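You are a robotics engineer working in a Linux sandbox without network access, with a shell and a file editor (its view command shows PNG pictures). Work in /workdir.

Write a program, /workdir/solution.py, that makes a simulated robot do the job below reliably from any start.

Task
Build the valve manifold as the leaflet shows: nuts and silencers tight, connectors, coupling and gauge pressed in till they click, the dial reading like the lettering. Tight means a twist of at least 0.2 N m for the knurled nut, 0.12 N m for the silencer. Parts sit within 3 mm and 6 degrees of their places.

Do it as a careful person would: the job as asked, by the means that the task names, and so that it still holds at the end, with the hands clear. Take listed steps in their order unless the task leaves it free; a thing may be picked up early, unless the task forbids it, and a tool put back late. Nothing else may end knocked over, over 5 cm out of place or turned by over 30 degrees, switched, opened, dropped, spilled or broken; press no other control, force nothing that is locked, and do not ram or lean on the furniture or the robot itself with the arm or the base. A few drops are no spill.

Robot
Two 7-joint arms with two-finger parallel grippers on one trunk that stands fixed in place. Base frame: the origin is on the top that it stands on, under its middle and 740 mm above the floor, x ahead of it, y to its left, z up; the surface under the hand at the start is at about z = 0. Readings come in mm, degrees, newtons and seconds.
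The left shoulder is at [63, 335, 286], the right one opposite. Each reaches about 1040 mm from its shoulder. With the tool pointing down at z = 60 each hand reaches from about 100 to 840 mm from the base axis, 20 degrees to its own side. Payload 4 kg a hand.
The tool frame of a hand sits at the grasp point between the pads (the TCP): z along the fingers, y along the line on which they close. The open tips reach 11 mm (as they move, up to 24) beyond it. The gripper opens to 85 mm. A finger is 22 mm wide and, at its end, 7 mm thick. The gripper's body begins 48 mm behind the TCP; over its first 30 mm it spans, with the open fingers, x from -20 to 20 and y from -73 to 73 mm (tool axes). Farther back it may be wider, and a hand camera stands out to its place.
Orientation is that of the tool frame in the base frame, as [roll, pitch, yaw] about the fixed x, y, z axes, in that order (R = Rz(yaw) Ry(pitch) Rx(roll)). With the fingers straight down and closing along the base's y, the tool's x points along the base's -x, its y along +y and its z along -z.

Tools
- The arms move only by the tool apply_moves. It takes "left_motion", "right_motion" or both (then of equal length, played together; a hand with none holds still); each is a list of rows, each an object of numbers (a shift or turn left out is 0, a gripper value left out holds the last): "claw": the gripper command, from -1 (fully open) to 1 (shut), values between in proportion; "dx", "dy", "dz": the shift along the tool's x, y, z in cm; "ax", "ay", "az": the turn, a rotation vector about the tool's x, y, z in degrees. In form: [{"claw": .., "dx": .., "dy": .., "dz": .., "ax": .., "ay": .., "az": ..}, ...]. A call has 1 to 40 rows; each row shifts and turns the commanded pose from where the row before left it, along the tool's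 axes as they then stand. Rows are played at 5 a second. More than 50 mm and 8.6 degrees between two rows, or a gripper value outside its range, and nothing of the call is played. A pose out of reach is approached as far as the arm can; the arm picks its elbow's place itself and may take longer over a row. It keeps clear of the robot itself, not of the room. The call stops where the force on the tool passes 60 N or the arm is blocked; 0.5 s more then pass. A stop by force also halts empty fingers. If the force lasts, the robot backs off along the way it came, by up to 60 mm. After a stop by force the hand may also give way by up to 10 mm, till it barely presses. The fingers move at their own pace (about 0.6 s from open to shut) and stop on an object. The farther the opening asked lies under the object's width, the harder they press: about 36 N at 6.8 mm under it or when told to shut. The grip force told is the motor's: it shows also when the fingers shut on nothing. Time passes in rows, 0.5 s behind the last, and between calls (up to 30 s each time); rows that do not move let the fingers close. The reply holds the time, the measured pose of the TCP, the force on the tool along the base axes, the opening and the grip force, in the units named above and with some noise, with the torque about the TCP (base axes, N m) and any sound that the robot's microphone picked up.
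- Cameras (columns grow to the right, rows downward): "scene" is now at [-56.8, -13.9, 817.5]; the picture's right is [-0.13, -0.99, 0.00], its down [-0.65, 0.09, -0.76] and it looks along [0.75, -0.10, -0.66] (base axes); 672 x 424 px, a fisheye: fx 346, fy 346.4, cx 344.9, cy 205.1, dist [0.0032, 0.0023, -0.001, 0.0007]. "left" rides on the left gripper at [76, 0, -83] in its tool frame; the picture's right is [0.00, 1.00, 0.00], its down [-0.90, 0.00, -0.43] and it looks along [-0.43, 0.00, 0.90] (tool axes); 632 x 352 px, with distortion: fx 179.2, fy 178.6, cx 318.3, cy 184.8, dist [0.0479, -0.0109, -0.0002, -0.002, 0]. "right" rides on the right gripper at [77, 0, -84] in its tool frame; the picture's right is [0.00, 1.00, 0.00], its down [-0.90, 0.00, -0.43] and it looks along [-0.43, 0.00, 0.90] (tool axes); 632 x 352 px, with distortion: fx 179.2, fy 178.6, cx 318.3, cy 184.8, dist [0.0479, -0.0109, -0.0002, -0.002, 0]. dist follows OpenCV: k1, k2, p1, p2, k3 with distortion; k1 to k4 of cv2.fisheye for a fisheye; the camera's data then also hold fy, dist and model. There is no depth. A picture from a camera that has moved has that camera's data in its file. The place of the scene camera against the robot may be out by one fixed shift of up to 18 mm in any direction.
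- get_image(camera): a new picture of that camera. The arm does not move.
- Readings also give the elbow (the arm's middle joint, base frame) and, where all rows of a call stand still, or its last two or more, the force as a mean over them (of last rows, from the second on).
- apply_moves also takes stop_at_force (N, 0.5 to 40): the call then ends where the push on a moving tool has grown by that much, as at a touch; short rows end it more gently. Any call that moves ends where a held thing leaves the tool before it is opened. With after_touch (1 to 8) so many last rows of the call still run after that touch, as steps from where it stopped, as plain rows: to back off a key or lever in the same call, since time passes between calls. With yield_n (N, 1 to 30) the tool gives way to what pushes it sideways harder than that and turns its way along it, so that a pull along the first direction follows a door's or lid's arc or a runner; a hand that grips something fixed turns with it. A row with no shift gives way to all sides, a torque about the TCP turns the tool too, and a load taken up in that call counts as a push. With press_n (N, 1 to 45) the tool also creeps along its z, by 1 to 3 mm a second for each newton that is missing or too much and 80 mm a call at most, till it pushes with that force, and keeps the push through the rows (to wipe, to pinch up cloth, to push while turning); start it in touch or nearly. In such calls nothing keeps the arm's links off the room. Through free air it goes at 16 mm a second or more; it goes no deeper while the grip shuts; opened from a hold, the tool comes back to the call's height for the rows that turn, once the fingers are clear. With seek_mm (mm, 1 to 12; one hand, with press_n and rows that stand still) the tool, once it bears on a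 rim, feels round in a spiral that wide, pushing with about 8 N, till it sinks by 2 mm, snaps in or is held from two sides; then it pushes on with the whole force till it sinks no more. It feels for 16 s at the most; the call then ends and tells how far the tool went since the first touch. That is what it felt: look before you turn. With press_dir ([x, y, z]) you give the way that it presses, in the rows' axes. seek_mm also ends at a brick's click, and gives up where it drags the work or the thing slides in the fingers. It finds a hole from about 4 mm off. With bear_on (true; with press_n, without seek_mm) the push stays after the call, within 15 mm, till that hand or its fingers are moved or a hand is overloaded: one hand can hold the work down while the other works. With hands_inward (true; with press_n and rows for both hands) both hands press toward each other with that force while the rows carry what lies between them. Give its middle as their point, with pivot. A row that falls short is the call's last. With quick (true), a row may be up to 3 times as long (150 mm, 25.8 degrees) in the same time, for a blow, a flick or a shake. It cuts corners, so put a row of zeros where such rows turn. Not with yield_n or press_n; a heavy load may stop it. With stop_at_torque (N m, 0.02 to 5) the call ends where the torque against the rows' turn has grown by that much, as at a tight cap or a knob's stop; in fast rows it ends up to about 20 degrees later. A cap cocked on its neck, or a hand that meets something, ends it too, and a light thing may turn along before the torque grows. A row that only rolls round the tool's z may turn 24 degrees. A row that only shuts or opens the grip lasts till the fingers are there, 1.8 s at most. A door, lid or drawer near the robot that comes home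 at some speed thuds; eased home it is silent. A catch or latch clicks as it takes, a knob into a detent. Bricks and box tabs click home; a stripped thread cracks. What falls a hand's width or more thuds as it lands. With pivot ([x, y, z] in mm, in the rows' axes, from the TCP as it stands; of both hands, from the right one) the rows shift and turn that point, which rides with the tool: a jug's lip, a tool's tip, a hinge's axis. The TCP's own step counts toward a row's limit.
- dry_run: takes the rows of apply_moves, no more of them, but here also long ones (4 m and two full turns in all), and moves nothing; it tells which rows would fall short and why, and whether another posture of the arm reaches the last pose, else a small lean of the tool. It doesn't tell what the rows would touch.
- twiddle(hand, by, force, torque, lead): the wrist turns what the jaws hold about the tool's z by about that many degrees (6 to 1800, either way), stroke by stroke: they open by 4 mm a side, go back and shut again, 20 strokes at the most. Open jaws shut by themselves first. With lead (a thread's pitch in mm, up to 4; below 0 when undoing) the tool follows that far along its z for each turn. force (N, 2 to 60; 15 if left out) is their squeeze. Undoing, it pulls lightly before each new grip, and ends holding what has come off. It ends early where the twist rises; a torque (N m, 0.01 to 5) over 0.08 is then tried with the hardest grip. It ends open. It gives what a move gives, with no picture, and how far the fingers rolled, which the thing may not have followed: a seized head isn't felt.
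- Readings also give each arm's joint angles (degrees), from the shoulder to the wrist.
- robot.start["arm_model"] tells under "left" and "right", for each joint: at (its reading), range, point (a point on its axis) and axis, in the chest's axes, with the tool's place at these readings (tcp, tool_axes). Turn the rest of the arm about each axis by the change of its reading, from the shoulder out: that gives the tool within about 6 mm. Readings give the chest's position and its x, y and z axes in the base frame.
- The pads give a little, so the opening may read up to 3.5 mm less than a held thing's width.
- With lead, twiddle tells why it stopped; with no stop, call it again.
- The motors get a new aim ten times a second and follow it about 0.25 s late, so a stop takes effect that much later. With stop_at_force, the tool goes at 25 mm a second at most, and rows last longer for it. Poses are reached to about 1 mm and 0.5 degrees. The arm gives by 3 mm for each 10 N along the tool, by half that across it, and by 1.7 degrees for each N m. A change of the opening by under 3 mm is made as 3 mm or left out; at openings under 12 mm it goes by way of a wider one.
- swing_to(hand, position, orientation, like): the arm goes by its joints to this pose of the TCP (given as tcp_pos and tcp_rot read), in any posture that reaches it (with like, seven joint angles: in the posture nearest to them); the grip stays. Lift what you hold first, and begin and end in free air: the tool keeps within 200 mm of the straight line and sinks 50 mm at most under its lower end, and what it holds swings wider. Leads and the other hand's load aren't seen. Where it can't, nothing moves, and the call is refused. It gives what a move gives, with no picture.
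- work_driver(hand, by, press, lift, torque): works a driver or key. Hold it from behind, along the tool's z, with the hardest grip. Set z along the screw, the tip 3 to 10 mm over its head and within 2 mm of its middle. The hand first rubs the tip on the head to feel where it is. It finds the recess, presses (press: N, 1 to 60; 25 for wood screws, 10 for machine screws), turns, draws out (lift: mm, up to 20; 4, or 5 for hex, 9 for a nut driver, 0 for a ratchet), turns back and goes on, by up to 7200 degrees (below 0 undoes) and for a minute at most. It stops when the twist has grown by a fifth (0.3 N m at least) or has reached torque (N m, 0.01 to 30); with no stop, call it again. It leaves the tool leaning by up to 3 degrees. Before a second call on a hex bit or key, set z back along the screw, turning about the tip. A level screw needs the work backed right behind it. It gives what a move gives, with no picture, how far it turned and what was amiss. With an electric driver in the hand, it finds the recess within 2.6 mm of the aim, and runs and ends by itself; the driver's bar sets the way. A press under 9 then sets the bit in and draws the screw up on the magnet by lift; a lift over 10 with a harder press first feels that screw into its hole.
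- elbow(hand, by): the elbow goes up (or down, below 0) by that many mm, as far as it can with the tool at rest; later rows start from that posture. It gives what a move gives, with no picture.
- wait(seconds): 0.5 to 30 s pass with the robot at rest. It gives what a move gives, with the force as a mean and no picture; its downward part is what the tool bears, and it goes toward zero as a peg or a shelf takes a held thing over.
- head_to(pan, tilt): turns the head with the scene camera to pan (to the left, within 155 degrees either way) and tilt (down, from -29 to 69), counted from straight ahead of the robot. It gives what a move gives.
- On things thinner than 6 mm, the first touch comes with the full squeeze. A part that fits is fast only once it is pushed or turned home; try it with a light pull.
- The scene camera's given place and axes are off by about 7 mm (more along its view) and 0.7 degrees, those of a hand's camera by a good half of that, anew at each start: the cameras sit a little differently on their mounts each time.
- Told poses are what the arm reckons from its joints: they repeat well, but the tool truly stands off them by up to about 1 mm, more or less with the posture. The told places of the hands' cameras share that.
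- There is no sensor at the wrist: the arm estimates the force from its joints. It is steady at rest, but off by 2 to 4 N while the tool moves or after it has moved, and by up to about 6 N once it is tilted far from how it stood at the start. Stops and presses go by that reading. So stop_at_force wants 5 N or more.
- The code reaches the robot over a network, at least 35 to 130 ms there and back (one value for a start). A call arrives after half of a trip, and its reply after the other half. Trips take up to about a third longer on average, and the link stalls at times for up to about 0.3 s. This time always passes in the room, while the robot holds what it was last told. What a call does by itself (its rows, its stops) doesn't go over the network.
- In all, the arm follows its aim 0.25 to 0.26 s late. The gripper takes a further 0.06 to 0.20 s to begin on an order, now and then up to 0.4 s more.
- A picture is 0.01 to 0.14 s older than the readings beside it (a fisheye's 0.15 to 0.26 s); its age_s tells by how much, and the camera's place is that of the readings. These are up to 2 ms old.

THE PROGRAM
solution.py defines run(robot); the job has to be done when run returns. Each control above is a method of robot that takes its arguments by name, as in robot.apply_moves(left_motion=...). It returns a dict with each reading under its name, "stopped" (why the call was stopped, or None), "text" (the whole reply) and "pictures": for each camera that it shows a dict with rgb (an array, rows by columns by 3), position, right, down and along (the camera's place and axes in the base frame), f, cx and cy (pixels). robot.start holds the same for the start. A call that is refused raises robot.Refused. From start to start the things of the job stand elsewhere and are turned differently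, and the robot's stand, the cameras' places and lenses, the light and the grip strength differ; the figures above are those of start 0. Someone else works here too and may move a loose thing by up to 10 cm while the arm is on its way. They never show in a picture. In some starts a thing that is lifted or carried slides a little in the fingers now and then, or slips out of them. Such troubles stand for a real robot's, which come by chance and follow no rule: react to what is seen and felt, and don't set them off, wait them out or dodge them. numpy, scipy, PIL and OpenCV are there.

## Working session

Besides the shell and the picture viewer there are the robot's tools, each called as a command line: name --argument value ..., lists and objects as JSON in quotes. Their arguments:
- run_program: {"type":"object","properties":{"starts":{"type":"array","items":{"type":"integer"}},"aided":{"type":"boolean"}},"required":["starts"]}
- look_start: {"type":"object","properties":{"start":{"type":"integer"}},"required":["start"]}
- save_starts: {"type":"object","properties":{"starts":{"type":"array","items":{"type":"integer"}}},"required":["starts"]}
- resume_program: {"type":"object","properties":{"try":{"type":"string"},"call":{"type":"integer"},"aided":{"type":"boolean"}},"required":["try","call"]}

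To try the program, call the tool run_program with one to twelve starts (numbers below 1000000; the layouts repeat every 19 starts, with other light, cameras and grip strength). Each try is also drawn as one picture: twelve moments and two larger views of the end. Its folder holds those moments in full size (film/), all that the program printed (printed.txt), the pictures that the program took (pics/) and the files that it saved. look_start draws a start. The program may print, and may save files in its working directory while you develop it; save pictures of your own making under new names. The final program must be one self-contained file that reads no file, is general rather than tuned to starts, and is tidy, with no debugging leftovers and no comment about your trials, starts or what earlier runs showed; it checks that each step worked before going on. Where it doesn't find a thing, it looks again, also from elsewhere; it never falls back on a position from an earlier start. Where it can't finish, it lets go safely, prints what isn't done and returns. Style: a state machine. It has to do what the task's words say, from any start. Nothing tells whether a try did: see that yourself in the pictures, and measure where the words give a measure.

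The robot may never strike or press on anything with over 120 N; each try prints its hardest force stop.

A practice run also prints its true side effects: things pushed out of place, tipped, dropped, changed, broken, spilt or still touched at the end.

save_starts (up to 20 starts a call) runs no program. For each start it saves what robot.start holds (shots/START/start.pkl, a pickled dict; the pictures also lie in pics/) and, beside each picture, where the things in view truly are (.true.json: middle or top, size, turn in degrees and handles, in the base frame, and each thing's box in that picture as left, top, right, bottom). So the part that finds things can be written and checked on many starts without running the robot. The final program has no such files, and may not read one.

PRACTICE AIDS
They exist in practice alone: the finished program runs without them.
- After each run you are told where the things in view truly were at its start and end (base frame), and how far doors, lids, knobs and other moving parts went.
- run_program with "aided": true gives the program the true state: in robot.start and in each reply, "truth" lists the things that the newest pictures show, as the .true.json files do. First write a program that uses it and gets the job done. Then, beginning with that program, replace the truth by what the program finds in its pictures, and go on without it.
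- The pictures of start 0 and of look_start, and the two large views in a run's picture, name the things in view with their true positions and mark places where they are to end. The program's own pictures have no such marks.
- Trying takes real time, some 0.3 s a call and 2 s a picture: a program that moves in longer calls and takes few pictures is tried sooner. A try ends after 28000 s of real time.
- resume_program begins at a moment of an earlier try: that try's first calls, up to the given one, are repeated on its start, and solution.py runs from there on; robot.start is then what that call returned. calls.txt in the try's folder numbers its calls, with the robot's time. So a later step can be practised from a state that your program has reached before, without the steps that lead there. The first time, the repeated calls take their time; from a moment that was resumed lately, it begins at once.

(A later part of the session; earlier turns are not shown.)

```bash
cd /workdir && cat src/i_planner.py
```

```text
# ---------------------------------------------------------------------------
# Holds, and the choice of one that serves to take a part up and to put it down
# ---------------------------------------------------------------------------

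OPENINGS = ((14, 0), (10, 6), (7, 14))
DEPTHS = (-7, -4, -1.5, .5, 2.5, 4.5, 6.5, 8.5, 10.5, 13, 16)
SIDESTEPS = (0, 3.5, -3.5, 7, -7, 10, -10)
ARM_CHANGE = 30.


class Hold:
    """The tool's pose in a part's frame; a straight hold has the tool's z down the part's axis."""

    def __init__(self, shape, tool, width, cost=0., is_straight=False):
        self.shape, self.tool, self.width, self.cost, self.is_straight = shape, tool, width, cost, is_straight
        self.lean = math.degrees(math.acos(min(max(-tool[2, 2], -1.), 1.)))

    def is_possible(self):
        return self.shape.distance(carry(self.tool, finger_points(round(self.width + 8)))).min() > 1

    def at(self, tool):
        """The same grip with the tool elsewhere on the part."""
        off_axis = math.hypot(*carry(tool, (0, 0, tip_reach(self.width) - 4))[:2])
        is_straight = self.is_straight and off_axis < 2.5 and abs(tool[2, 2]) > .99
        return Hold(self.shape, tool, self.width, self.cost, is_straight)

    def load(self):
        """Balls, in the tool frame, that hold the fingers and the part."""
        part = [(*carry(inverse(self.tool), solid.middle), .8 * solid.radius) for solid in self.shape.solids]
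        return np.r_[finger_balls(round(self.width)), part]


@functools.lru_cache(maxsize=None)
def holds_of(kind):
    holds = []
    for grip in kind.grips:
        axis, middle = np.eye(3)[grip.axis], (grip.low + grip.high) / 2
        face = np.array(list(itertools.product(np.linspace(-.47, .47, 11), repeat=3))) * (grip.high - grip.low)
        face = np.unique(face * (1 - axis), axis=0)
        angles = range(0, 360, 15)
        if kind.is_round:
            angles = [0] if grip.axis == 2 else [*range(0, 181, 15), 4]
        options = []
        for sign, angle in itertools.product((1, -1), angles):
            z = rotation(angle * axis) @ (RIGHT if grip.axis == 2 else BOTTOM)
            R = np.c_[np.cross(sign * axis, z), sign * axis, z]
            x, _, along = (face @ R).T
            for side, tip in itertools.product(SIDESTEPS, along.max() - vec(*DEPTHS)):
                covered = (np.abs(x - side) < PAD_HALF - 1.5) & (along < tip - .5) & (along > tip - PAD_LENGTH + 4)
                if covered.any():
                    lever = np.linalg.norm(middle + face[covered].mean(0) - kind.shape.middle)
                    cost = grip.cost + .5 * abs(side) + .4 * lever + 25 * (angle == 4)
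                    cost += 2 * max(along[covered].min() + 6 - tip, 0)
                    tool = pose(middle + R @ vec(side, 0, tip - tip_reach(grip.width)), R)
                    options.append((covered.mean(), tool, cost, grip.axis != 2 and angle < 5 and side == 0))
        most = max(share for share, *_ in options)
        holds += [Hold(kind.shape, tool, grip.width, cost + 30 * (1 - share / most), is_straight)
                  for share, tool, cost, is_straight in options if share > .25 * most]
    return holds


class Stance:
    """A hold at a pose of the part, with the ways for the empty and the loaded hand and the free roll of the tool."""

    def __init__(self, place, T, hold, opening, empty, loaded, arc):
        self.place, self.pose, self.hold, self.tool = place, T, hold, T @ hold.tool
        self.opening, self.empty, self.loaded, self.arc = opening, empty, loaded, arc


class Stances:
    """A table of costs for holds at options (place, pose, cost); guessed at first, and worked out on demand."""

    def __init__(self, space, holds, options, turning=False):
        self.space, self.holds, self.options, self.turning, self.known = space, holds, options, turning, {}
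        tools = np.array([T for _, T, _ in options]) @ np.array([hold.tool for hold in holds])[:, None]
        lean = np.degrees(np.arccos(np.clip(-tools[..., 2, 2], -1, 1)))
        slant = np.degrees(np.arcsin(np.minimum(np.abs(tools[..., 2, 1]), 1)))
        reach = np.linalg.norm(tools[..., :3, 3] - WRIST * tools[..., :3, 2] - SHOULDERS[space.arm], axis=-1)
        width, tip = np.array([[hold.width, tip_reach(hold.width)] for hold in holds]).T[..., None]
        lowest = (tools[..., 2, 3] + tip * tools[..., 2, 2] - PAD_HALF * np.abs(tools[..., 2, 0])
                  - (width / 2 + 7) * np.abs(tools[..., 2, 1]))
        lowest -= [space.level(T[:3, 3]) if place.depth else 0. for place, T, _ in options]
        costs = (.2 * lean + .5 * np.maximum(lean - 45, 0) + slant + .15 * np.maximum(np.abs(reach - 480) - 180, 0)
                 + [cost for _, _, cost in options])
        self.costs = np.where((lean < 69) & (slant < 31) & (reach > 251) & (reach < 727) & (lowest > 0), costs, np.inf)

    def settle(self, h):
        """The cost and the stance for the cheapest option of a hold; None if it has just turned out impossible."""
        k = self.costs[h].argmin()
        if (h, k) not in self.known:
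            cost, self.known[h, k] = self.examine(self.holds[h], *self.options[k][:2])
            self.costs[h, k] += cost
        return self.known[h, k] and (self.costs[h, k], self.known[h, k])

    def examine(self, hold, place, T):
        tool, space, impossible = T @ hold.tool, self.space, (np.inf, None)
        under = space.room(tool, hold.width, 0.) if joints_for(space.arm, tool) is not None else 0.
        joints = under > (1.8 if self.turning else .3) and hold.is_possible and space.postures([tool])
        if not joints:
            return impossible
        cost, opening = min((cost + 10 * (ROOM - room), hold.width + play) if room > .4 else (np.inf, 0)
                            for play, cost in OPENINGS if hold.width + play < FULL_OPENING
                            for room in [space.room(tool, hold.width + play)])
        if not opening or space.room(tool, opening, 0.) < .2:
            return impossible
        arc = space.free_arc(tool, hold.width + 8) if self.turning else (0, FULL_STROKE)
        if arc[1] < 48:
            return impossible
        directions = along_pads(tool)
        fingers, part = carry(tool, finger_points(round(hold.width))), carry(T, hold.shape.points)
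        empty = space.way(tool, carry(tool, finger_points(round(opening))), directions, 0.)
        if place.depth:
            loaded = empty and space.way(tool, fingers, [UP], place.depth, part[:, 2].min())
        else:
            loaded = empty and space.way(tool, np.r_[fingers, part], [UP] + directions, 0.)
        if not loaded:
            return impossible
        cost += 3 * max(2.5 - under, 0) + .8 * (25 - space.arm_clearance(joints, limit=25.))
        cost += (FULL_STROKE - arc[1] + arc[0]) / 6 + 10 * sum(1 - way.direction[2] for way in (empty, loaded))
        return cost + .02 * travel(empty.joints, space.joints), Stance(place, T, hold, opening, empty, loaded, arc)


def cheapest(tables, limit=np.inf):
    """The cost of the best hold that serves in all the tables, and its stance in each; None if over the limit."""
    own = np.array([hold.cost for hold in tables[0].holds])
    best, patience, totals = None, 6000, own + sum(table.costs.min(1) for table in tables)
    while patience and totals.min() < limit:
        h = totals.argmin()
        settled = list(itertools.takewhile(bool, (table.settle(h) for table in tables)))
        totals[h] = own[h] + sum(table.costs[h].min() for table in tables)
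        if len(settled) == len(tables):
            costs, stances = zip(*settled)
            if own[h] + sum(costs) < limit:
                limit, patience = own[h] + sum(costs), min(patience, 30 if tables[-1].turning else 150)
                best = (limit, *stances)
        patience -= 1
    return best


class Move:
    """One arm takes a part up at one stance and puts it down at another; with no opening it drags the part."""

    def __init__(self, arm, cost, take, put):
        self.arm, self.cost, self.take, self.put = arm, cost, take, put


class Planner:
    """Plans the next move of a part toward one of the seats. A source is a place with the part's pose there."""

    def __init__(self, bench, spaces, kind, seats):
        self.bench, self.spaces, self.kind, self.seats = bench, spaces, kind, seats

    def best(self, stage, sources, limit=np.inf):
        """The best move of a stage with any arm; the first arm is preferred."""
        move = None
        for extra, arm in zip((0., ARM_CHANGE), self.spaces):
            plan = stage(self, arm, sources, limit - extra)
            if plan:
                move = Move(arm, plan[0] + extra, *plan[1:])
                limit = move.cost
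        return move

    def taking(self, arm, holds, sources, twins=None):
        twins = twins or self.kind.twins
        options = [(place, T @ twin, 10. * (twin[2, 2] < 0)) for place, T in sources for twin in twins]
        return Stances(self.spaces[arm], holds, options)

    def putting(self, arm, holds, places):
        """Stances at the places; a gauge on its seat has to read one way, and a guided part may fall a little."""
        options, kind = [], self.kind
        for place in places:
            rolls = ROLLS if kind.is_round and place not in GAUGES.seats else [HERE]
            drops = (0., 3.5) if place.depth and (place in kind.pockets or kind is SEALS) else [0.]
            options += [(place, moved(self.bench.pose(place), drop * UP) @ roll, 4 * drop)
                        for roll in rolls for drop in drops]
        turning = bool(kind.thread) and places[0] in kind.seats and holds[0].is_straight
        return Stances(self.spaces[arm], holds, options, turning)

    def seating(self, arm, holds, sources, limit):
        twins = None
        if self.kind is GAUGES:
            holds, twins = [hold.at(roll @ hold.tool) for hold in holds for roll in ROLLS], [HERE]
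        return cheapest([self.taking(arm, holds, sources, twins), self.putting(arm, holds, self.seats)], limit)

    def to_seat(self, arm, sources, limit):
        fastened = self.kind.thread or self.kind.clicks
        return self.seating(arm, [h for h in holds_of(self.kind) if h.is_straight or not fastened], sources, limit)

    def to_seat_leaning(self, arm, sources, limit):
        most = 31 if self.kind.clicks else 61 if self.kind.thread else 0
        holds = [hold for hold in holds_of(self.kind) if not hold.is_straight and hold.lean < most]
        return self.seating(arm, holds, sources, limit) if holds else None

    def in_place(self, arm, sources, limit):
        """A new grip on a part that stands on its seat, for fastening it."""
        place, T = sources[0]
        holds = [hold for hold in holds_of(self.kind) if hold.is_straight or self.kind.clicks and hold.lean < 31]
        if self.kind is GAUGES:
            holds = [hold.at(roll @ hold.tool) for hold in holds for roll in ROLLS]
        plan = cheapest([self.putting(arm, holds, [place])], limit)
        return plan and (*plan, plan[1])

    def to_pocket(self, arm, sources, limit):
        holds, pockets = holds_of(self.kind), [pocket for pocket in self.kind.pockets if self.is_clear(arm, pocket)]
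        if not pockets or sources[0][0] in self.kind.pockets:
            return None
        return cheapest([self.taking(arm, holds, sources), self.putting(arm, holds, pockets)], limit)

    def to_rest(self, arm, sources, limit):
        """To a rest on the table from which the part goes on well."""
        holds, best = holds_of(self.kind), None
        taking = self.taking(arm, holds, sources)
        for up in self.kind.rests if np.isfinite(taking.costs).any() else []:
            rests = self.rests(arm, up)
            for _ in range(4):
                if not rests or not cheapest([taking, self.putting(arm, holds, rests)], limit):
                    break
                onward = [(rest, rest.local) for rest in rests]
                onward = self.best(Planner.to_seat, onward, limit) or self.best(Planner.to_pocket, onward, limit)
                if not onward:
                    break
                plan = cheapest([taking, self.putting(arm, holds, [onward.take.place])], limit - onward.cost)
                if plan:
                    limit = plan[0] + onward.cost
                    best = (limit, *plan[1:])
                    break
                rests.remove(onward.take.place)
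        return best

    def to_the_open(self, arm, sources, limit):
        holds, rests = holds_of(self.kind), [rest for up in self.kind.rests for rest in self.rests(arm, up)]
        rests = [rest for rest in rests if gap(rest.local, sources[0][1])[0] > 60]
        return rests and cheapest([self.taking(arm, holds, sources), self.putting(arm, holds, rests)], limit)

    def by_dragging(self, arm, sources, limit):
        """Shut fingers bear on a part that can't be gripped, and draw it away from what it lies against."""
        (place, T), space, shape = sources[0], self.spaces[arm], self.kind.shape
        skin, points = carry(T, shape.skin[0]), carry(T, shape.points) + ROOM * UP
        top, least = skin[skin[:, 2] > skin[:, 2].max() - 1.5].mean(0), space.clearance(as_balls(points), 1.) - 1
        options = []
        for by in (carry(turn(2, a), (45, 0, 0)) for a in range(0, 360, 20)):
            if all(space.clearance(as_balls(points + share * by), least) >= least for share in (.1, .2, .4, .7, 1)):
                cost = 3 * (40 - space.clearance(as_balls(points + by), 40., -100.))
                options += [(cost + abs(pitch), by, down(yaw, pitch))
                            for yaw in range(0, 360, 30) for pitch in (0, -15, -30, -45, 15, 30)]
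        for cost, by, tool in sorted(options, key=lambda option: option[0]) if not place.depth else []:
            tips = carry(tool, finger_points(0))
            tool = moved(tool, top - tips[tips[:, 2] < tips[:, 2].min() + .5].mean(0))
            if cost < limit and all(space.room(moved(tool, share * by), 0, 0.) > .8 for share in (0, .3, .6, 1)):
                hold, ends = Hold(shape, inverse(T) @ tool, 0.), (tool, moved(tool, by))
                ways = [space.way(end, carry(end, finger_points(0)), along_pads(end), 0.) for end in ends]
                if all(ways) and space.postures(ends):
                    return (cost, *(Stance(place, end @ inverse(hold.tool), hold, 0., way, way, None)
                                    for end, way in zip(ends, ways)))
        return None

    def place_for(self, arm, hold, in_pocket):
        """A stance for a part that is held already: at a seat if that can be, else at a pocket or on the table."""
        unturned = Hold(hold.shape, hold.tool, hold.width)
        choices = [(hold, self.seats), (unturned, self.seats * (hold.lean < 35 or not self.kind.clicks)),
                   (hold, [pocket for pocket in self.kind.pockets if in_pocket and self.is_clear(arm, pocket)]),
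                   (hold, [rest for up in self.kind.rests for rest in self.rests(arm, up)])]
        for held, places in choices[not hold.is_straight:]:
            plan = places and cheapest([self.putting(arm, [held], places)])
            if plan:
                return plan[1]
        return None

    def is_clear(self, arm, place):
        """Whether nothing lies in the way of a part at this place."""
        points = carry(self.bench.pose(place), self.kind.shape.points) + (place.depth + 4) * UP
        return self.bench.is_free(place) and self.spaces[arm].clearance(as_balls(points), 2.) >= 2

    def rests(self, arm, up):
        return [Place(None, moved(self.kind.lying(up, yaw), spot))
                for spot in self.open_spots(arm) for yaw in range(0, 360, 30)]

    def open_spots(self, arm):
        """Points of the table between the fixtures and the robot that have much room around them."""
        corners = [carry(self.bench.places[f], f.corners) for f in (*WORK, LEAFLET)]
        hull = cv2.convexHull(np.concatenate(corners + [TRUNK.corners])[:, :2].astype(np.float32))
        spots, chosen = [], []
        for x, y in itertools.product(range(0, 800, 20), range(-700, 700, 20)):
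            reach = math.hypot(x - SHOULDERS[arm][0], y - SHOULDERS[arm][1])
            if 220 < reach < 640 and cv2.pointPolygonTest(hull, (x, y), True) > 40:
                room = self.spaces[arm].clearance(vec((x, y, 10, 0)), 110., -200.)
                away = np.linalg.norm(self.bench.pose(self.kind.pockets[0])[:2, 3] - (x, y))
                spots.append((room - .05 * abs(reach - 420) - .04 * away, room, vec(x, y, 0)))
        for _, room, spot in sorted(spots, key=lambda spot: -spot[0]):
            if room > 45 and all(np.linalg.norm(spot - other) > 100 for other in chosen):
                chosen.append(spot)
        return chosen[:2]


STAGES = (Planner.to_seat, Planner.to_pocket, Planner.to_seat_leaning, Planner.to_rest, Planner.to_the_open,
          Planner.by_dragging)
```

```bash
cd /workdir && cat src/c_vision.py src/d_arms.py
```

```text
# ---------------------------------------------------------------------------
# Pictures and the fitting of shapes to their edges
# ---------------------------------------------------------------------------

MOUNT_ERROR = vec(5, 5, 6, .6, .6, .6)


class View:
    """One picture with its camera; mount holds the corrections of the cameras' told poses."""

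    def __init__(self, camera, picture, mounts, tools, widths, limbs):
        self.camera, self.mounts, self.tools, self.widths, self.limbs = camera, mounts, tools, widths, limbs
        self.rgb = np.asarray(picture['rgb'])
        self.rows, self.columns = self.rgb.shape[:2]
        u, _, v = np.linalg.svd(np.c_[picture['right'], picture['down'], picture['along']])
        self.told = pose(picture['position'], u @ v)
        self.focal = vec(picture['f'], picture.get('fy', picture['f']))
        self.centre = vec(picture['cx'], picture['cy'])
        self.dist = np.zeros(5)
        self.dist[:len(picture.get('dist', []))] = picture.get('dist', [])
        self.fisheye = picture.get('model') == 'fisheye'
        self.cache, self.load = {}, []

    @property
    def pose(self):
        return self.told @ self.mounts[self.camera]

    @property
    def eye(self):
        return self.pose[:3, 3]

    @property
    def tones(self):
        """The picture on a scale that keeps edges between dark faces."""
        if 'tones' not in self.cache:
            self.cache['tones'] = cv2.GaussianBlur(np.sqrt(self.rgb.astype(np.float32) + 8), (0, 0), .6)
        return self.cache['tones']

    def lens(self, Q):
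        """Pixels of points given in the camera's own axes."""
        depth = np.maximum(Q[..., 2], 1e-3)
        x, y = Q[..., 0] / depth, Q[..., 1] / depth
        r2 = x * x + y * y
        if self.fisheye:
            r = np.sqrt(r2) + 1e-9
            a = np.arctan(r)
            s = a * np.polyval(np.r_[self.dist[3::-1], 1.], a * a) / r
            return np.stack([x * s, y * s], -1) * self.focal + self.centre
        k1, k2, p1, p2, k3 = self.dist
        r2 = np.minimum(r2, 4.5)
        s = 1 + r2 * (k1 + r2 * (k2 + r2 * k3))
        xy = [x * s + 2 * p1 * x * y + p2 * (r2 + 2 * x * x), y * s + p1 * (r2 + 2 * y * y) + 2 * p2 * x * y]
        return np.stack(xy, -1) * self.focal + self.centre

    def project(self, points):
        return self.lens(carry(inverse(self.pose), points))

    def rays(self, pixels):
        K = np.array([[self.focal[0], 0, self.centre[0]], [0, self.focal[1], self.centre[1]], [0, 0, 1]])
        pixels = np.asarray(pixels, float).reshape(-1, 1, 2)
        if self.fisheye:
            xy = cv2.fisheye.undistortPoints(pixels, K, self.dist[:4])
        else:
            xy = cv2.undistortPoints(pixels, K, self.dist)
        return unit(np.c_[xy.reshape(-1, 2), np.ones(len(pixels))]) @ self.pose[:3, :3].T

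    def on_level(self, pixels, z):
        rays = self.rays(pixels)
        return self.eye + rays * ((z - self.eye[2]) / np.minimum(rays[:, 2:], -1e-3))

    def within(self, pixels, margin=3):
        return ((pixels > margin) & (pixels < vec(self.columns, self.rows) - 1 - margin)).all(-1)

    def hands(self):
        """The two grippers as they stood for this picture, and what they held."""
        return [(hand_shape(round(self.widths[arm])), self.tools[arm]) for arm in ARMS] + self.load


def sample(image, pixels):
    """Bilinear samples of an image at an array of pixels."""
    flat = np.asarray(pixels, np.float32).reshape(-1, 2)
    padded = np.resize(flat, ((len(flat) // 512 + 1) * 512, 2)) if len(flat) else np.zeros((512, 2), np.float32)
    values = cv2.remap(image, padded.reshape(-1, 512, 2), None, cv2.INTER_LINEAR, borderMode=cv2.BORDER_REPLICATE)
    return values.reshape(len(padded), -1)[:len(flat)].reshape(np.shape(pixels)[:-1] + image.shape[2:])


def hidden(eye, points, bodies, slack=1.):
    """Which of the points lie behind one of the (shape, pose) bodies."""
    result = np.zeros(len(points), bool)
    if not len(points):
        return result
    reach = np.linalg.norm(points - eye, axis=1)
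    directions = (points - eye) / reach[:, None]
    for shape, T in bodies:
        to_middle = carry(T, shape.middle) - eye
        along = np.clip(directions @ to_middle, 0, reach)
        near = np.linalg.norm(directions * along[:, None] - to_middle, axis=1) < shape.radius
        near = np.flatnonzero(near & ~result)
        if len(near):
            t, _ = shape.entry(carry(inverse(T), eye), directions[near] @ T[:3, :3])
            result[near] = (t > 0) & (t < reach[near] - slack)
    return result


def visible_edges(view, shape, T, others):
    """Indices of the shape's edge samples that the view shows, and which of them are outlines."""
    eye = carry(inverse(T), view.eye)
    to_eye = unit(eye - shape.points)
    first, second = (shape.first * to_eye).sum(1), (shape.second * to_eye).sum(1)
    outline = (first > 0) != (second > 0)
    crease = shape.is_crease & (first > 0) & (second > 0)
    keep = np.where(shape.is_mark, first > .25, outline | crease)
    keep &= np.abs((shape.tangents * to_eye).sum(1)) < .95
    index = np.flatnonzero(keep)
    points = carry(T, shape.points[index])
    inside = view.within(view.project(points)) & (points[:, 2] > -1.5)
    index, points = index[inside], points[inside]
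    lifted = points + (.25 * (shape.first + shape.second)[index]) @ T[:3, :3].T
    shown = ~hidden(view.eye, lifted, [(shape, T)] + list(others), .5)
    return index[shown], outline[index[shown]]


def find_edges(view, pixels, normals, reach):
    """Offsets along the normals to the likeliest edges of the picture, with their strengths."""
    steps = np.arange(-reach - 1.5, reach + 1.6, .5)
    along = normals[:, ::-1] * vec(1, -1)
    line = pixels[:, None] + steps[None, :, None] * normals[:, None]
    profile = sum(sample(view.tones, line + k * along[:, None]) for k in (-1, 0, 1)) / 3
    slope = np.linalg.norm(profile[:, 2:] - profile[:, :-2], axis=2)
    left, middle, right = slope[:, :-2], slope[:, 1:-1], slope[:, 2:]
    places = steps[2:-2]
    peak = (middle >= left) & (middle > right) & (middle > .22)
    merit = np.where(peak, np.sqrt(middle) * np.exp(-.5 * (places / (.8 * reach)) ** 2), 0)
    rows, best = np.arange(len(pixels)), merit.argmax(1)
    a, b, c = left[rows, best], middle[rows, best], right[rows, best]
    fine = np.clip(.25 * (a - c) / np.minimum(a - 2 * b + c, -1e-6), -.3, .3)
    return places[best] + fine, np.where(merit[rows, best] > 0, b, 0.)


class Fit:
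    """A shape whose pose is sought, in the room or (with a holder) in that hand's tool frame.

    sigma is the expected error of T: shifts along and turns about the axes of that frame.
    """

    def __init__(self, shape, T, sigma, holder=None):
        self.shape, self.pose, self.prior, self.holder = shape, T, T, holder
        self.sigma = np.asarray(sigma, float)
        self.match = self.seen = 0.

    def stiffness(self):
        axes = np.kron(np.eye(2), self.pose[:3, :3])
        return axes.T @ np.diag(self.sigma ** -2) @ axes

    def in_room(self, view):
        return view.tools[self.holder] @ self.pose if self.holder else self.pose


def edge_equations(view, fit, index, reach):
    """Residuals in pixels, weights, and derivatives by the shape's pose and by the camera's."""
    shape = fit.shape
    M = inverse(view.pose) @ fit.in_room(view)
    P = shape.points[index]
    Q = carry(M, P)
    pixels = view.lens(Q)
    J = np.stack([(view.lens(Q + .01 * e) - pixels) / .01 for e in np.eye(3)], -1)
    tangents = np.einsum('nij,nj->ni', J, shape.tangents[index] @ M[:3, :3].T)
    normals = unit(tangents[:, ::-1] * vec(1, -1))
    residual, strength = find_edges(view, pixels, normals, reach)
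    by_q = np.einsum('ni,nij->nj', normals, J)
    by_p = by_q @ M[:3, :3]
    by_shape = np.c_[by_p, np.radians(np.cross(P, by_p))]
    by_camera = -np.c_[by_q, np.radians(np.cross(Q, by_q))]
    length = shape.weights[index] * np.minimum(np.linalg.norm(tangents, axis=1), 1.5)
    return residual, length, np.minimum(strength, 1.), by_shape, by_camera


def refine(fits, views, others=(), reaches=(5, 3, 2, 1.5, 1.5), cameras=()):
    """Draws the shapes' edges onto those of the pictures; the mounts of the named cameras are corrected along."""
    size = 6 * (len(fits) + len(cameras))
    shown = {}
    for step, reach in enumerate(reaches):
        H, g = np.zeros((size, size)), np.zeros(size)
        for i, fit in enumerate(fits):
            matched = total = 0.
            for k, view in enumerate(views):
                if step % 2 == 0:
                    rest = [(f.shape, f.in_room(view)) for f in fits if f is not fit]
                    rest += list(others) + view.hands()
                    shown[i, k] = visible_edges(view, fit.shape, fit.in_room(view), rest)
                index, outline = shown[i, k]
                if len(index) < 4:
                    continue
                r, length, strength, by_shape, by_camera = edge_equations(view, fit, index, reach)
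                length = length * np.where(outline | fit.shape.is_mark[index], 1., .4)
                w = length * strength / (1 + (r / (.35 * reach)) ** 2) ** 2
                matched += (length * (strength > 0) * (np.abs(r) < 1.)).sum()
                total += length.sum()
                slots, J = np.arange(6 * i, 6 * i + 6), by_shape
                if view.camera in cameras:
                    first = 6 * (len(fits) + cameras.index(view.camera))
                    slots, J = np.r_[slots, first:first + 6], np.c_[by_shape, by_camera]
                H[np.ix_(slots, slots)] += J.T @ (J * w[:, None])
                g[slots] += J.T @ (w * r)
            fit.seen, fit.match = total, matched / max(total, 1e-6)
        pulls = [(offset(f.pose, f.prior), f.stiffness()) for f in fits]
        pulls += [(offset(views[0].mounts[n], HERE), np.diag(MOUNT_ERROR ** -2)) for n in cameras]
        for i, (pull, stiffness) in enumerate(pulls):
            H[6 * i:6 * i + 6, 6 * i:6 * i + 6] += stiffness
            g[6 * i:6 * i + 6] += stiffness @ pull
        delta = np.linalg.solve(H, g)
        for i, fit in enumerate(fits):
            fit.pose = nudged(fit.pose, delta[6 * i:6 * i + 6])
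        for i, name in enumerate(cameras, len(fits)):
            views[0].mounts[name] = nudged(views[0].mounts[name], delta[6 * i:6 * i + 6])
    return fits


def fit_mount(views, fit, sightings, others):
    """Corrects a hand camera's mount from pictures of one shape; sightings are its poses as each alone shows it."""
    camera, mounts, corners = views[0].camera, views[0].mounts, fit.shape.solids[0].corners
    pixels = [view.project(carry(T, corners)) for view, T in zip(views, sightings)]

    def errors(x):
        mounts[camera], fit.pose = nudged(HERE, x[:6] * MOUNT_ERROR), fit.prior @ flat_pose(*x[6:])
        misses = [view.project(carry(fit.pose, corners)) - seen for view, seen in zip(views, pixels)]
        return np.r_[np.ravel(misses) / 3, x[:6]]
    errors(least_squares(errors, np.zeros(9), loss='soft_l1').x)
    refine([fit], views, others, (5, 4, 3, 3, 2, 2, 1.5, 1.5, 1.5), [camera])


# ---------------------------------------------------------------------------
# The robot's own build: gripper, joints, and the parts that stand still
# ---------------------------------------------------------------------------

UPPER_ARM, FOREARM, WRIST = 420.8, 314.4, 309.5
SHOULDERS = {'left': vec(60, 330, 286), 'right': vec(60, -330, 286)}
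SENSES = {'left': vec(-1, 1, 1, 1, 1, 1, 1), 'right': vec(1, 1, -1, 1, -1, 1, -1)}
JOINT_LOW, JOINT_HIGH = vec(-171, -123, -171, 5, -171, -114, -167), vec(171, 123, 171, 143.5, 171, 114, 167)
CAMERA = vec(76, 0, -83)
PAD_HALF, PAD_LENGTH, FULL_OPENING = 11., 38., 85.
HALF_TURN = np.diag([-1., -1., 1.])


def tip_reach(width):
    """How far the fingertips stand beyond the TCP at this opening."""
    return 11 + .94 * (math.sqrt(57.15 ** 2 - (min(width, FULL_OPENING) / 2 - 4.9) ** 2) - 43.04)


def finger_solids(width):
    tip, y = tip_reach(width), width / 2
    solids = []
    for side in (np.eye(4), turn(2, 180)):
        knuckle = [(y, tip - 38), (y + 14, tip - 37), (y + 31, tip - 44), (y + 32, tip - 52),
                   (62 + y / 7, -64 - y / 2.3), (56 + y / 7, -72 - y / 2.3), (8, -86), (8, -72)]
        solids += [block((-PAD_HALF, PAD_HALF), (y, y + 7), (tip - PAD_LENGTH, tip), 'hand', frame=side),
                   prism([(y + 7, tip - 5), (y + 13.5, tip - 9), (y + 13.5, tip - 40), (y + 7, tip - 40)],
                         (-10, 10), 'hand', side),
                   prism(knuckle, (-15, 15), 'hand', side)]
    return solids + [prism([(-20, -48), (20, -48), (40, -80), (-40, -80)], (-20, 20), 'hand')]


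@functools.lru_cache(maxsize=None)
def hand_shape(width):
    return Shape(finger_solids(width), spacing=4)


@functools.lru_cache(maxsize=None)
def finger_points(width):
    """Points over the fingers, their links and the palm."""
    shape = hand_shape(width)
    return np.concatenate([shape.corners, shape.points, shape.skin[0]])


def balls(radius, *centres):
    return [(*centre, radius) for centre in centres]


HAND_BALLS = np.array(
    balls(22, *[(0, y, -82) for y in (-22, 0, 22)])
    + balls(41, *[(0, 0, z) for z in range(-118, -260, -22)])
    + balls(13, *[(-45, y, z) for y in (-8, 8) for z in (-91, -109)])
    + balls(13, *[(x, y, z) for x, z in ((72, -91), (88, -98), (80, -106), (64, -102)) for y in (-6, 6)])
    + balls(10, (52, 0, -110), (42, 0, -116))
    + balls(21, *[(x, y, -151) for x in (46, 68) for y in (-25, 0, 25)])
    + balls(50, (0, 0, -280)) + balls(66, (0, 0, -WRIST)), float)


@functools.lru_cache(maxsize=None)
def finger_balls(width):
    """A few balls that hold the fingers, for paths through free air."""
    tip, y = tip_reach(width), width / 2
    return np.array([ball for s in (-1, 1) for ball in
                     balls(14, (0, s * (y + 6), tip - 9), (0, s * (y + 6), tip - 27))
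                     + balls(21, (0, s * (y + 16), tip - 49), (0, s * 50, -76))] + balls(26, (0, 0, -68)), float)


TRUNK = Shape([rod(0, 25, 52, 'robot'), block((-40, 76), (-27, 27), (60, 108), 'robot'), rod(0, 100, 36, 'robot'),
               Solid([[(x + dx, y, z) for x, y in ((25, 25), (-25, 25), (-25, -25), (25, -25))]
                      for dx, z in ((-15, 100), (-85, 850))], 'robot')]
              + [rod(0, 340, 52, 'robot', shift(*SHOULDERS[arm][:2]), 12) for arm in ARMS], spacing=20)


def joint_turn(axis, degrees):
    return turn(axis, degrees)[:3, :3]


def forward(arm, joints):
    """Elbow, wrist and tool pose at these joint angles."""
    a = SENSES[arm] * joints
    R = joint_turn(2, a[0]) @ joint_turn(1, a[1])
    elbow = SHOULDERS[arm] + UPPER_ARM * R[:, 2]
    R = R @ joint_turn(2, a[2]) @ joint_turn(1, a[3])
    wrist = elbow + FOREARM * R[:, 2]
    R = R @ joint_turn(2, a[4]) @ joint_turn(1, a[5]) @ joint_turn(2, a[6]) @ HALF_TURN
    return elbow, wrist, pose(wrist + WRIST * R[:, 2], R)


def joints_for(arm, T, swivel=0.):
    """Joint angles for a tool pose with the elbow up and swivelled sideways, or None."""
    reach = T[:3, 3] - WRIST * T[:3, 2] - SHOULDERS[arm]
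    length = math.sqrt(reach @ reach)
    if not 200 < length < UPPER_ARM + FOREARM - 8 or math.hypot(*reach[:2]) < 80:
        return None
    line = reach / length
    along = (UPPER_ARM ** 2 - FOREARM ** 2 + length ** 2) / (2 * length)
    upward = unit(UP - line[2] * line)
    sideways = unit(vec(-line[1], line[0], 0))
    elbow = along * line + math.sqrt(UPPER_ARM ** 2 - along ** 2) * (
        math.cos(math.radians(swivel)) * upward + math.sin(math.radians(swivel)) * sideways)
    sign = 1. if elbow[:2] @ line[:2] >= 0 else -1.
    a = np.zeros(7)
    a[0] = math.degrees(math.atan2(sign * elbow[1], sign * elbow[0]))
    a[1] = sign * math.degrees(math.acos(min(elbow[2] / UPPER_ARM, 1.)))
    R = joint_turn(2, a[0]) @ joint_turn(1, a[1])
    x, y, z = (reach - elbow) @ R / FOREARM
    a[2], a[3] = math.degrees(math.atan2(y, x)), math.degrees(math.acos(min(z, 1.)))
    M = (R @ joint_turn(2, a[2]) @ joint_turn(1, a[3])).T @ T[:3, :3] @ HALF_TURN
    a[4:] = np.degrees([math.atan2(M[1, 2], M[0, 2]), math.acos(min(M[2, 2], 1.)), math.atan2(M[2, 1], -M[2, 0])])
    if abs(a[4]) > 110:
        a[4:] = wrap(a[4] + 180), -a[5], wrap(a[6] + 180)
    joints = SENSES[arm] * a
    return joints if (joints > JOINT_LOW).all() and (joints < JOINT_HIGH).all() else None


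def link_balls(arm, joints):
    """Balls that hold the upper arm and the forearm."""
    elbow, wrist, _ = forward(arm, joints)
    upper = SHOULDERS[arm] + np.linspace(.35, 1, 6)[:, None] * (elbow - SHOULDERS[arm])
    lower = elbow + np.linspace(.15, .85, 5)[:, None] * (wrist - elbow)
    return np.r_[np.c_[upper, np.full(6, 64.)], np.c_[lower, np.full(5, 56.)]]


def hand_balls(T, width=None):
    """Balls that hold a hand at this pose; with an opening, its fingers too."""
    local = HAND_BALLS if width is None else np.r_[HAND_BALLS, finger_balls(round(width))]
    return np.c_[carry(T, local[:, :3]), local[:, 3]]
```

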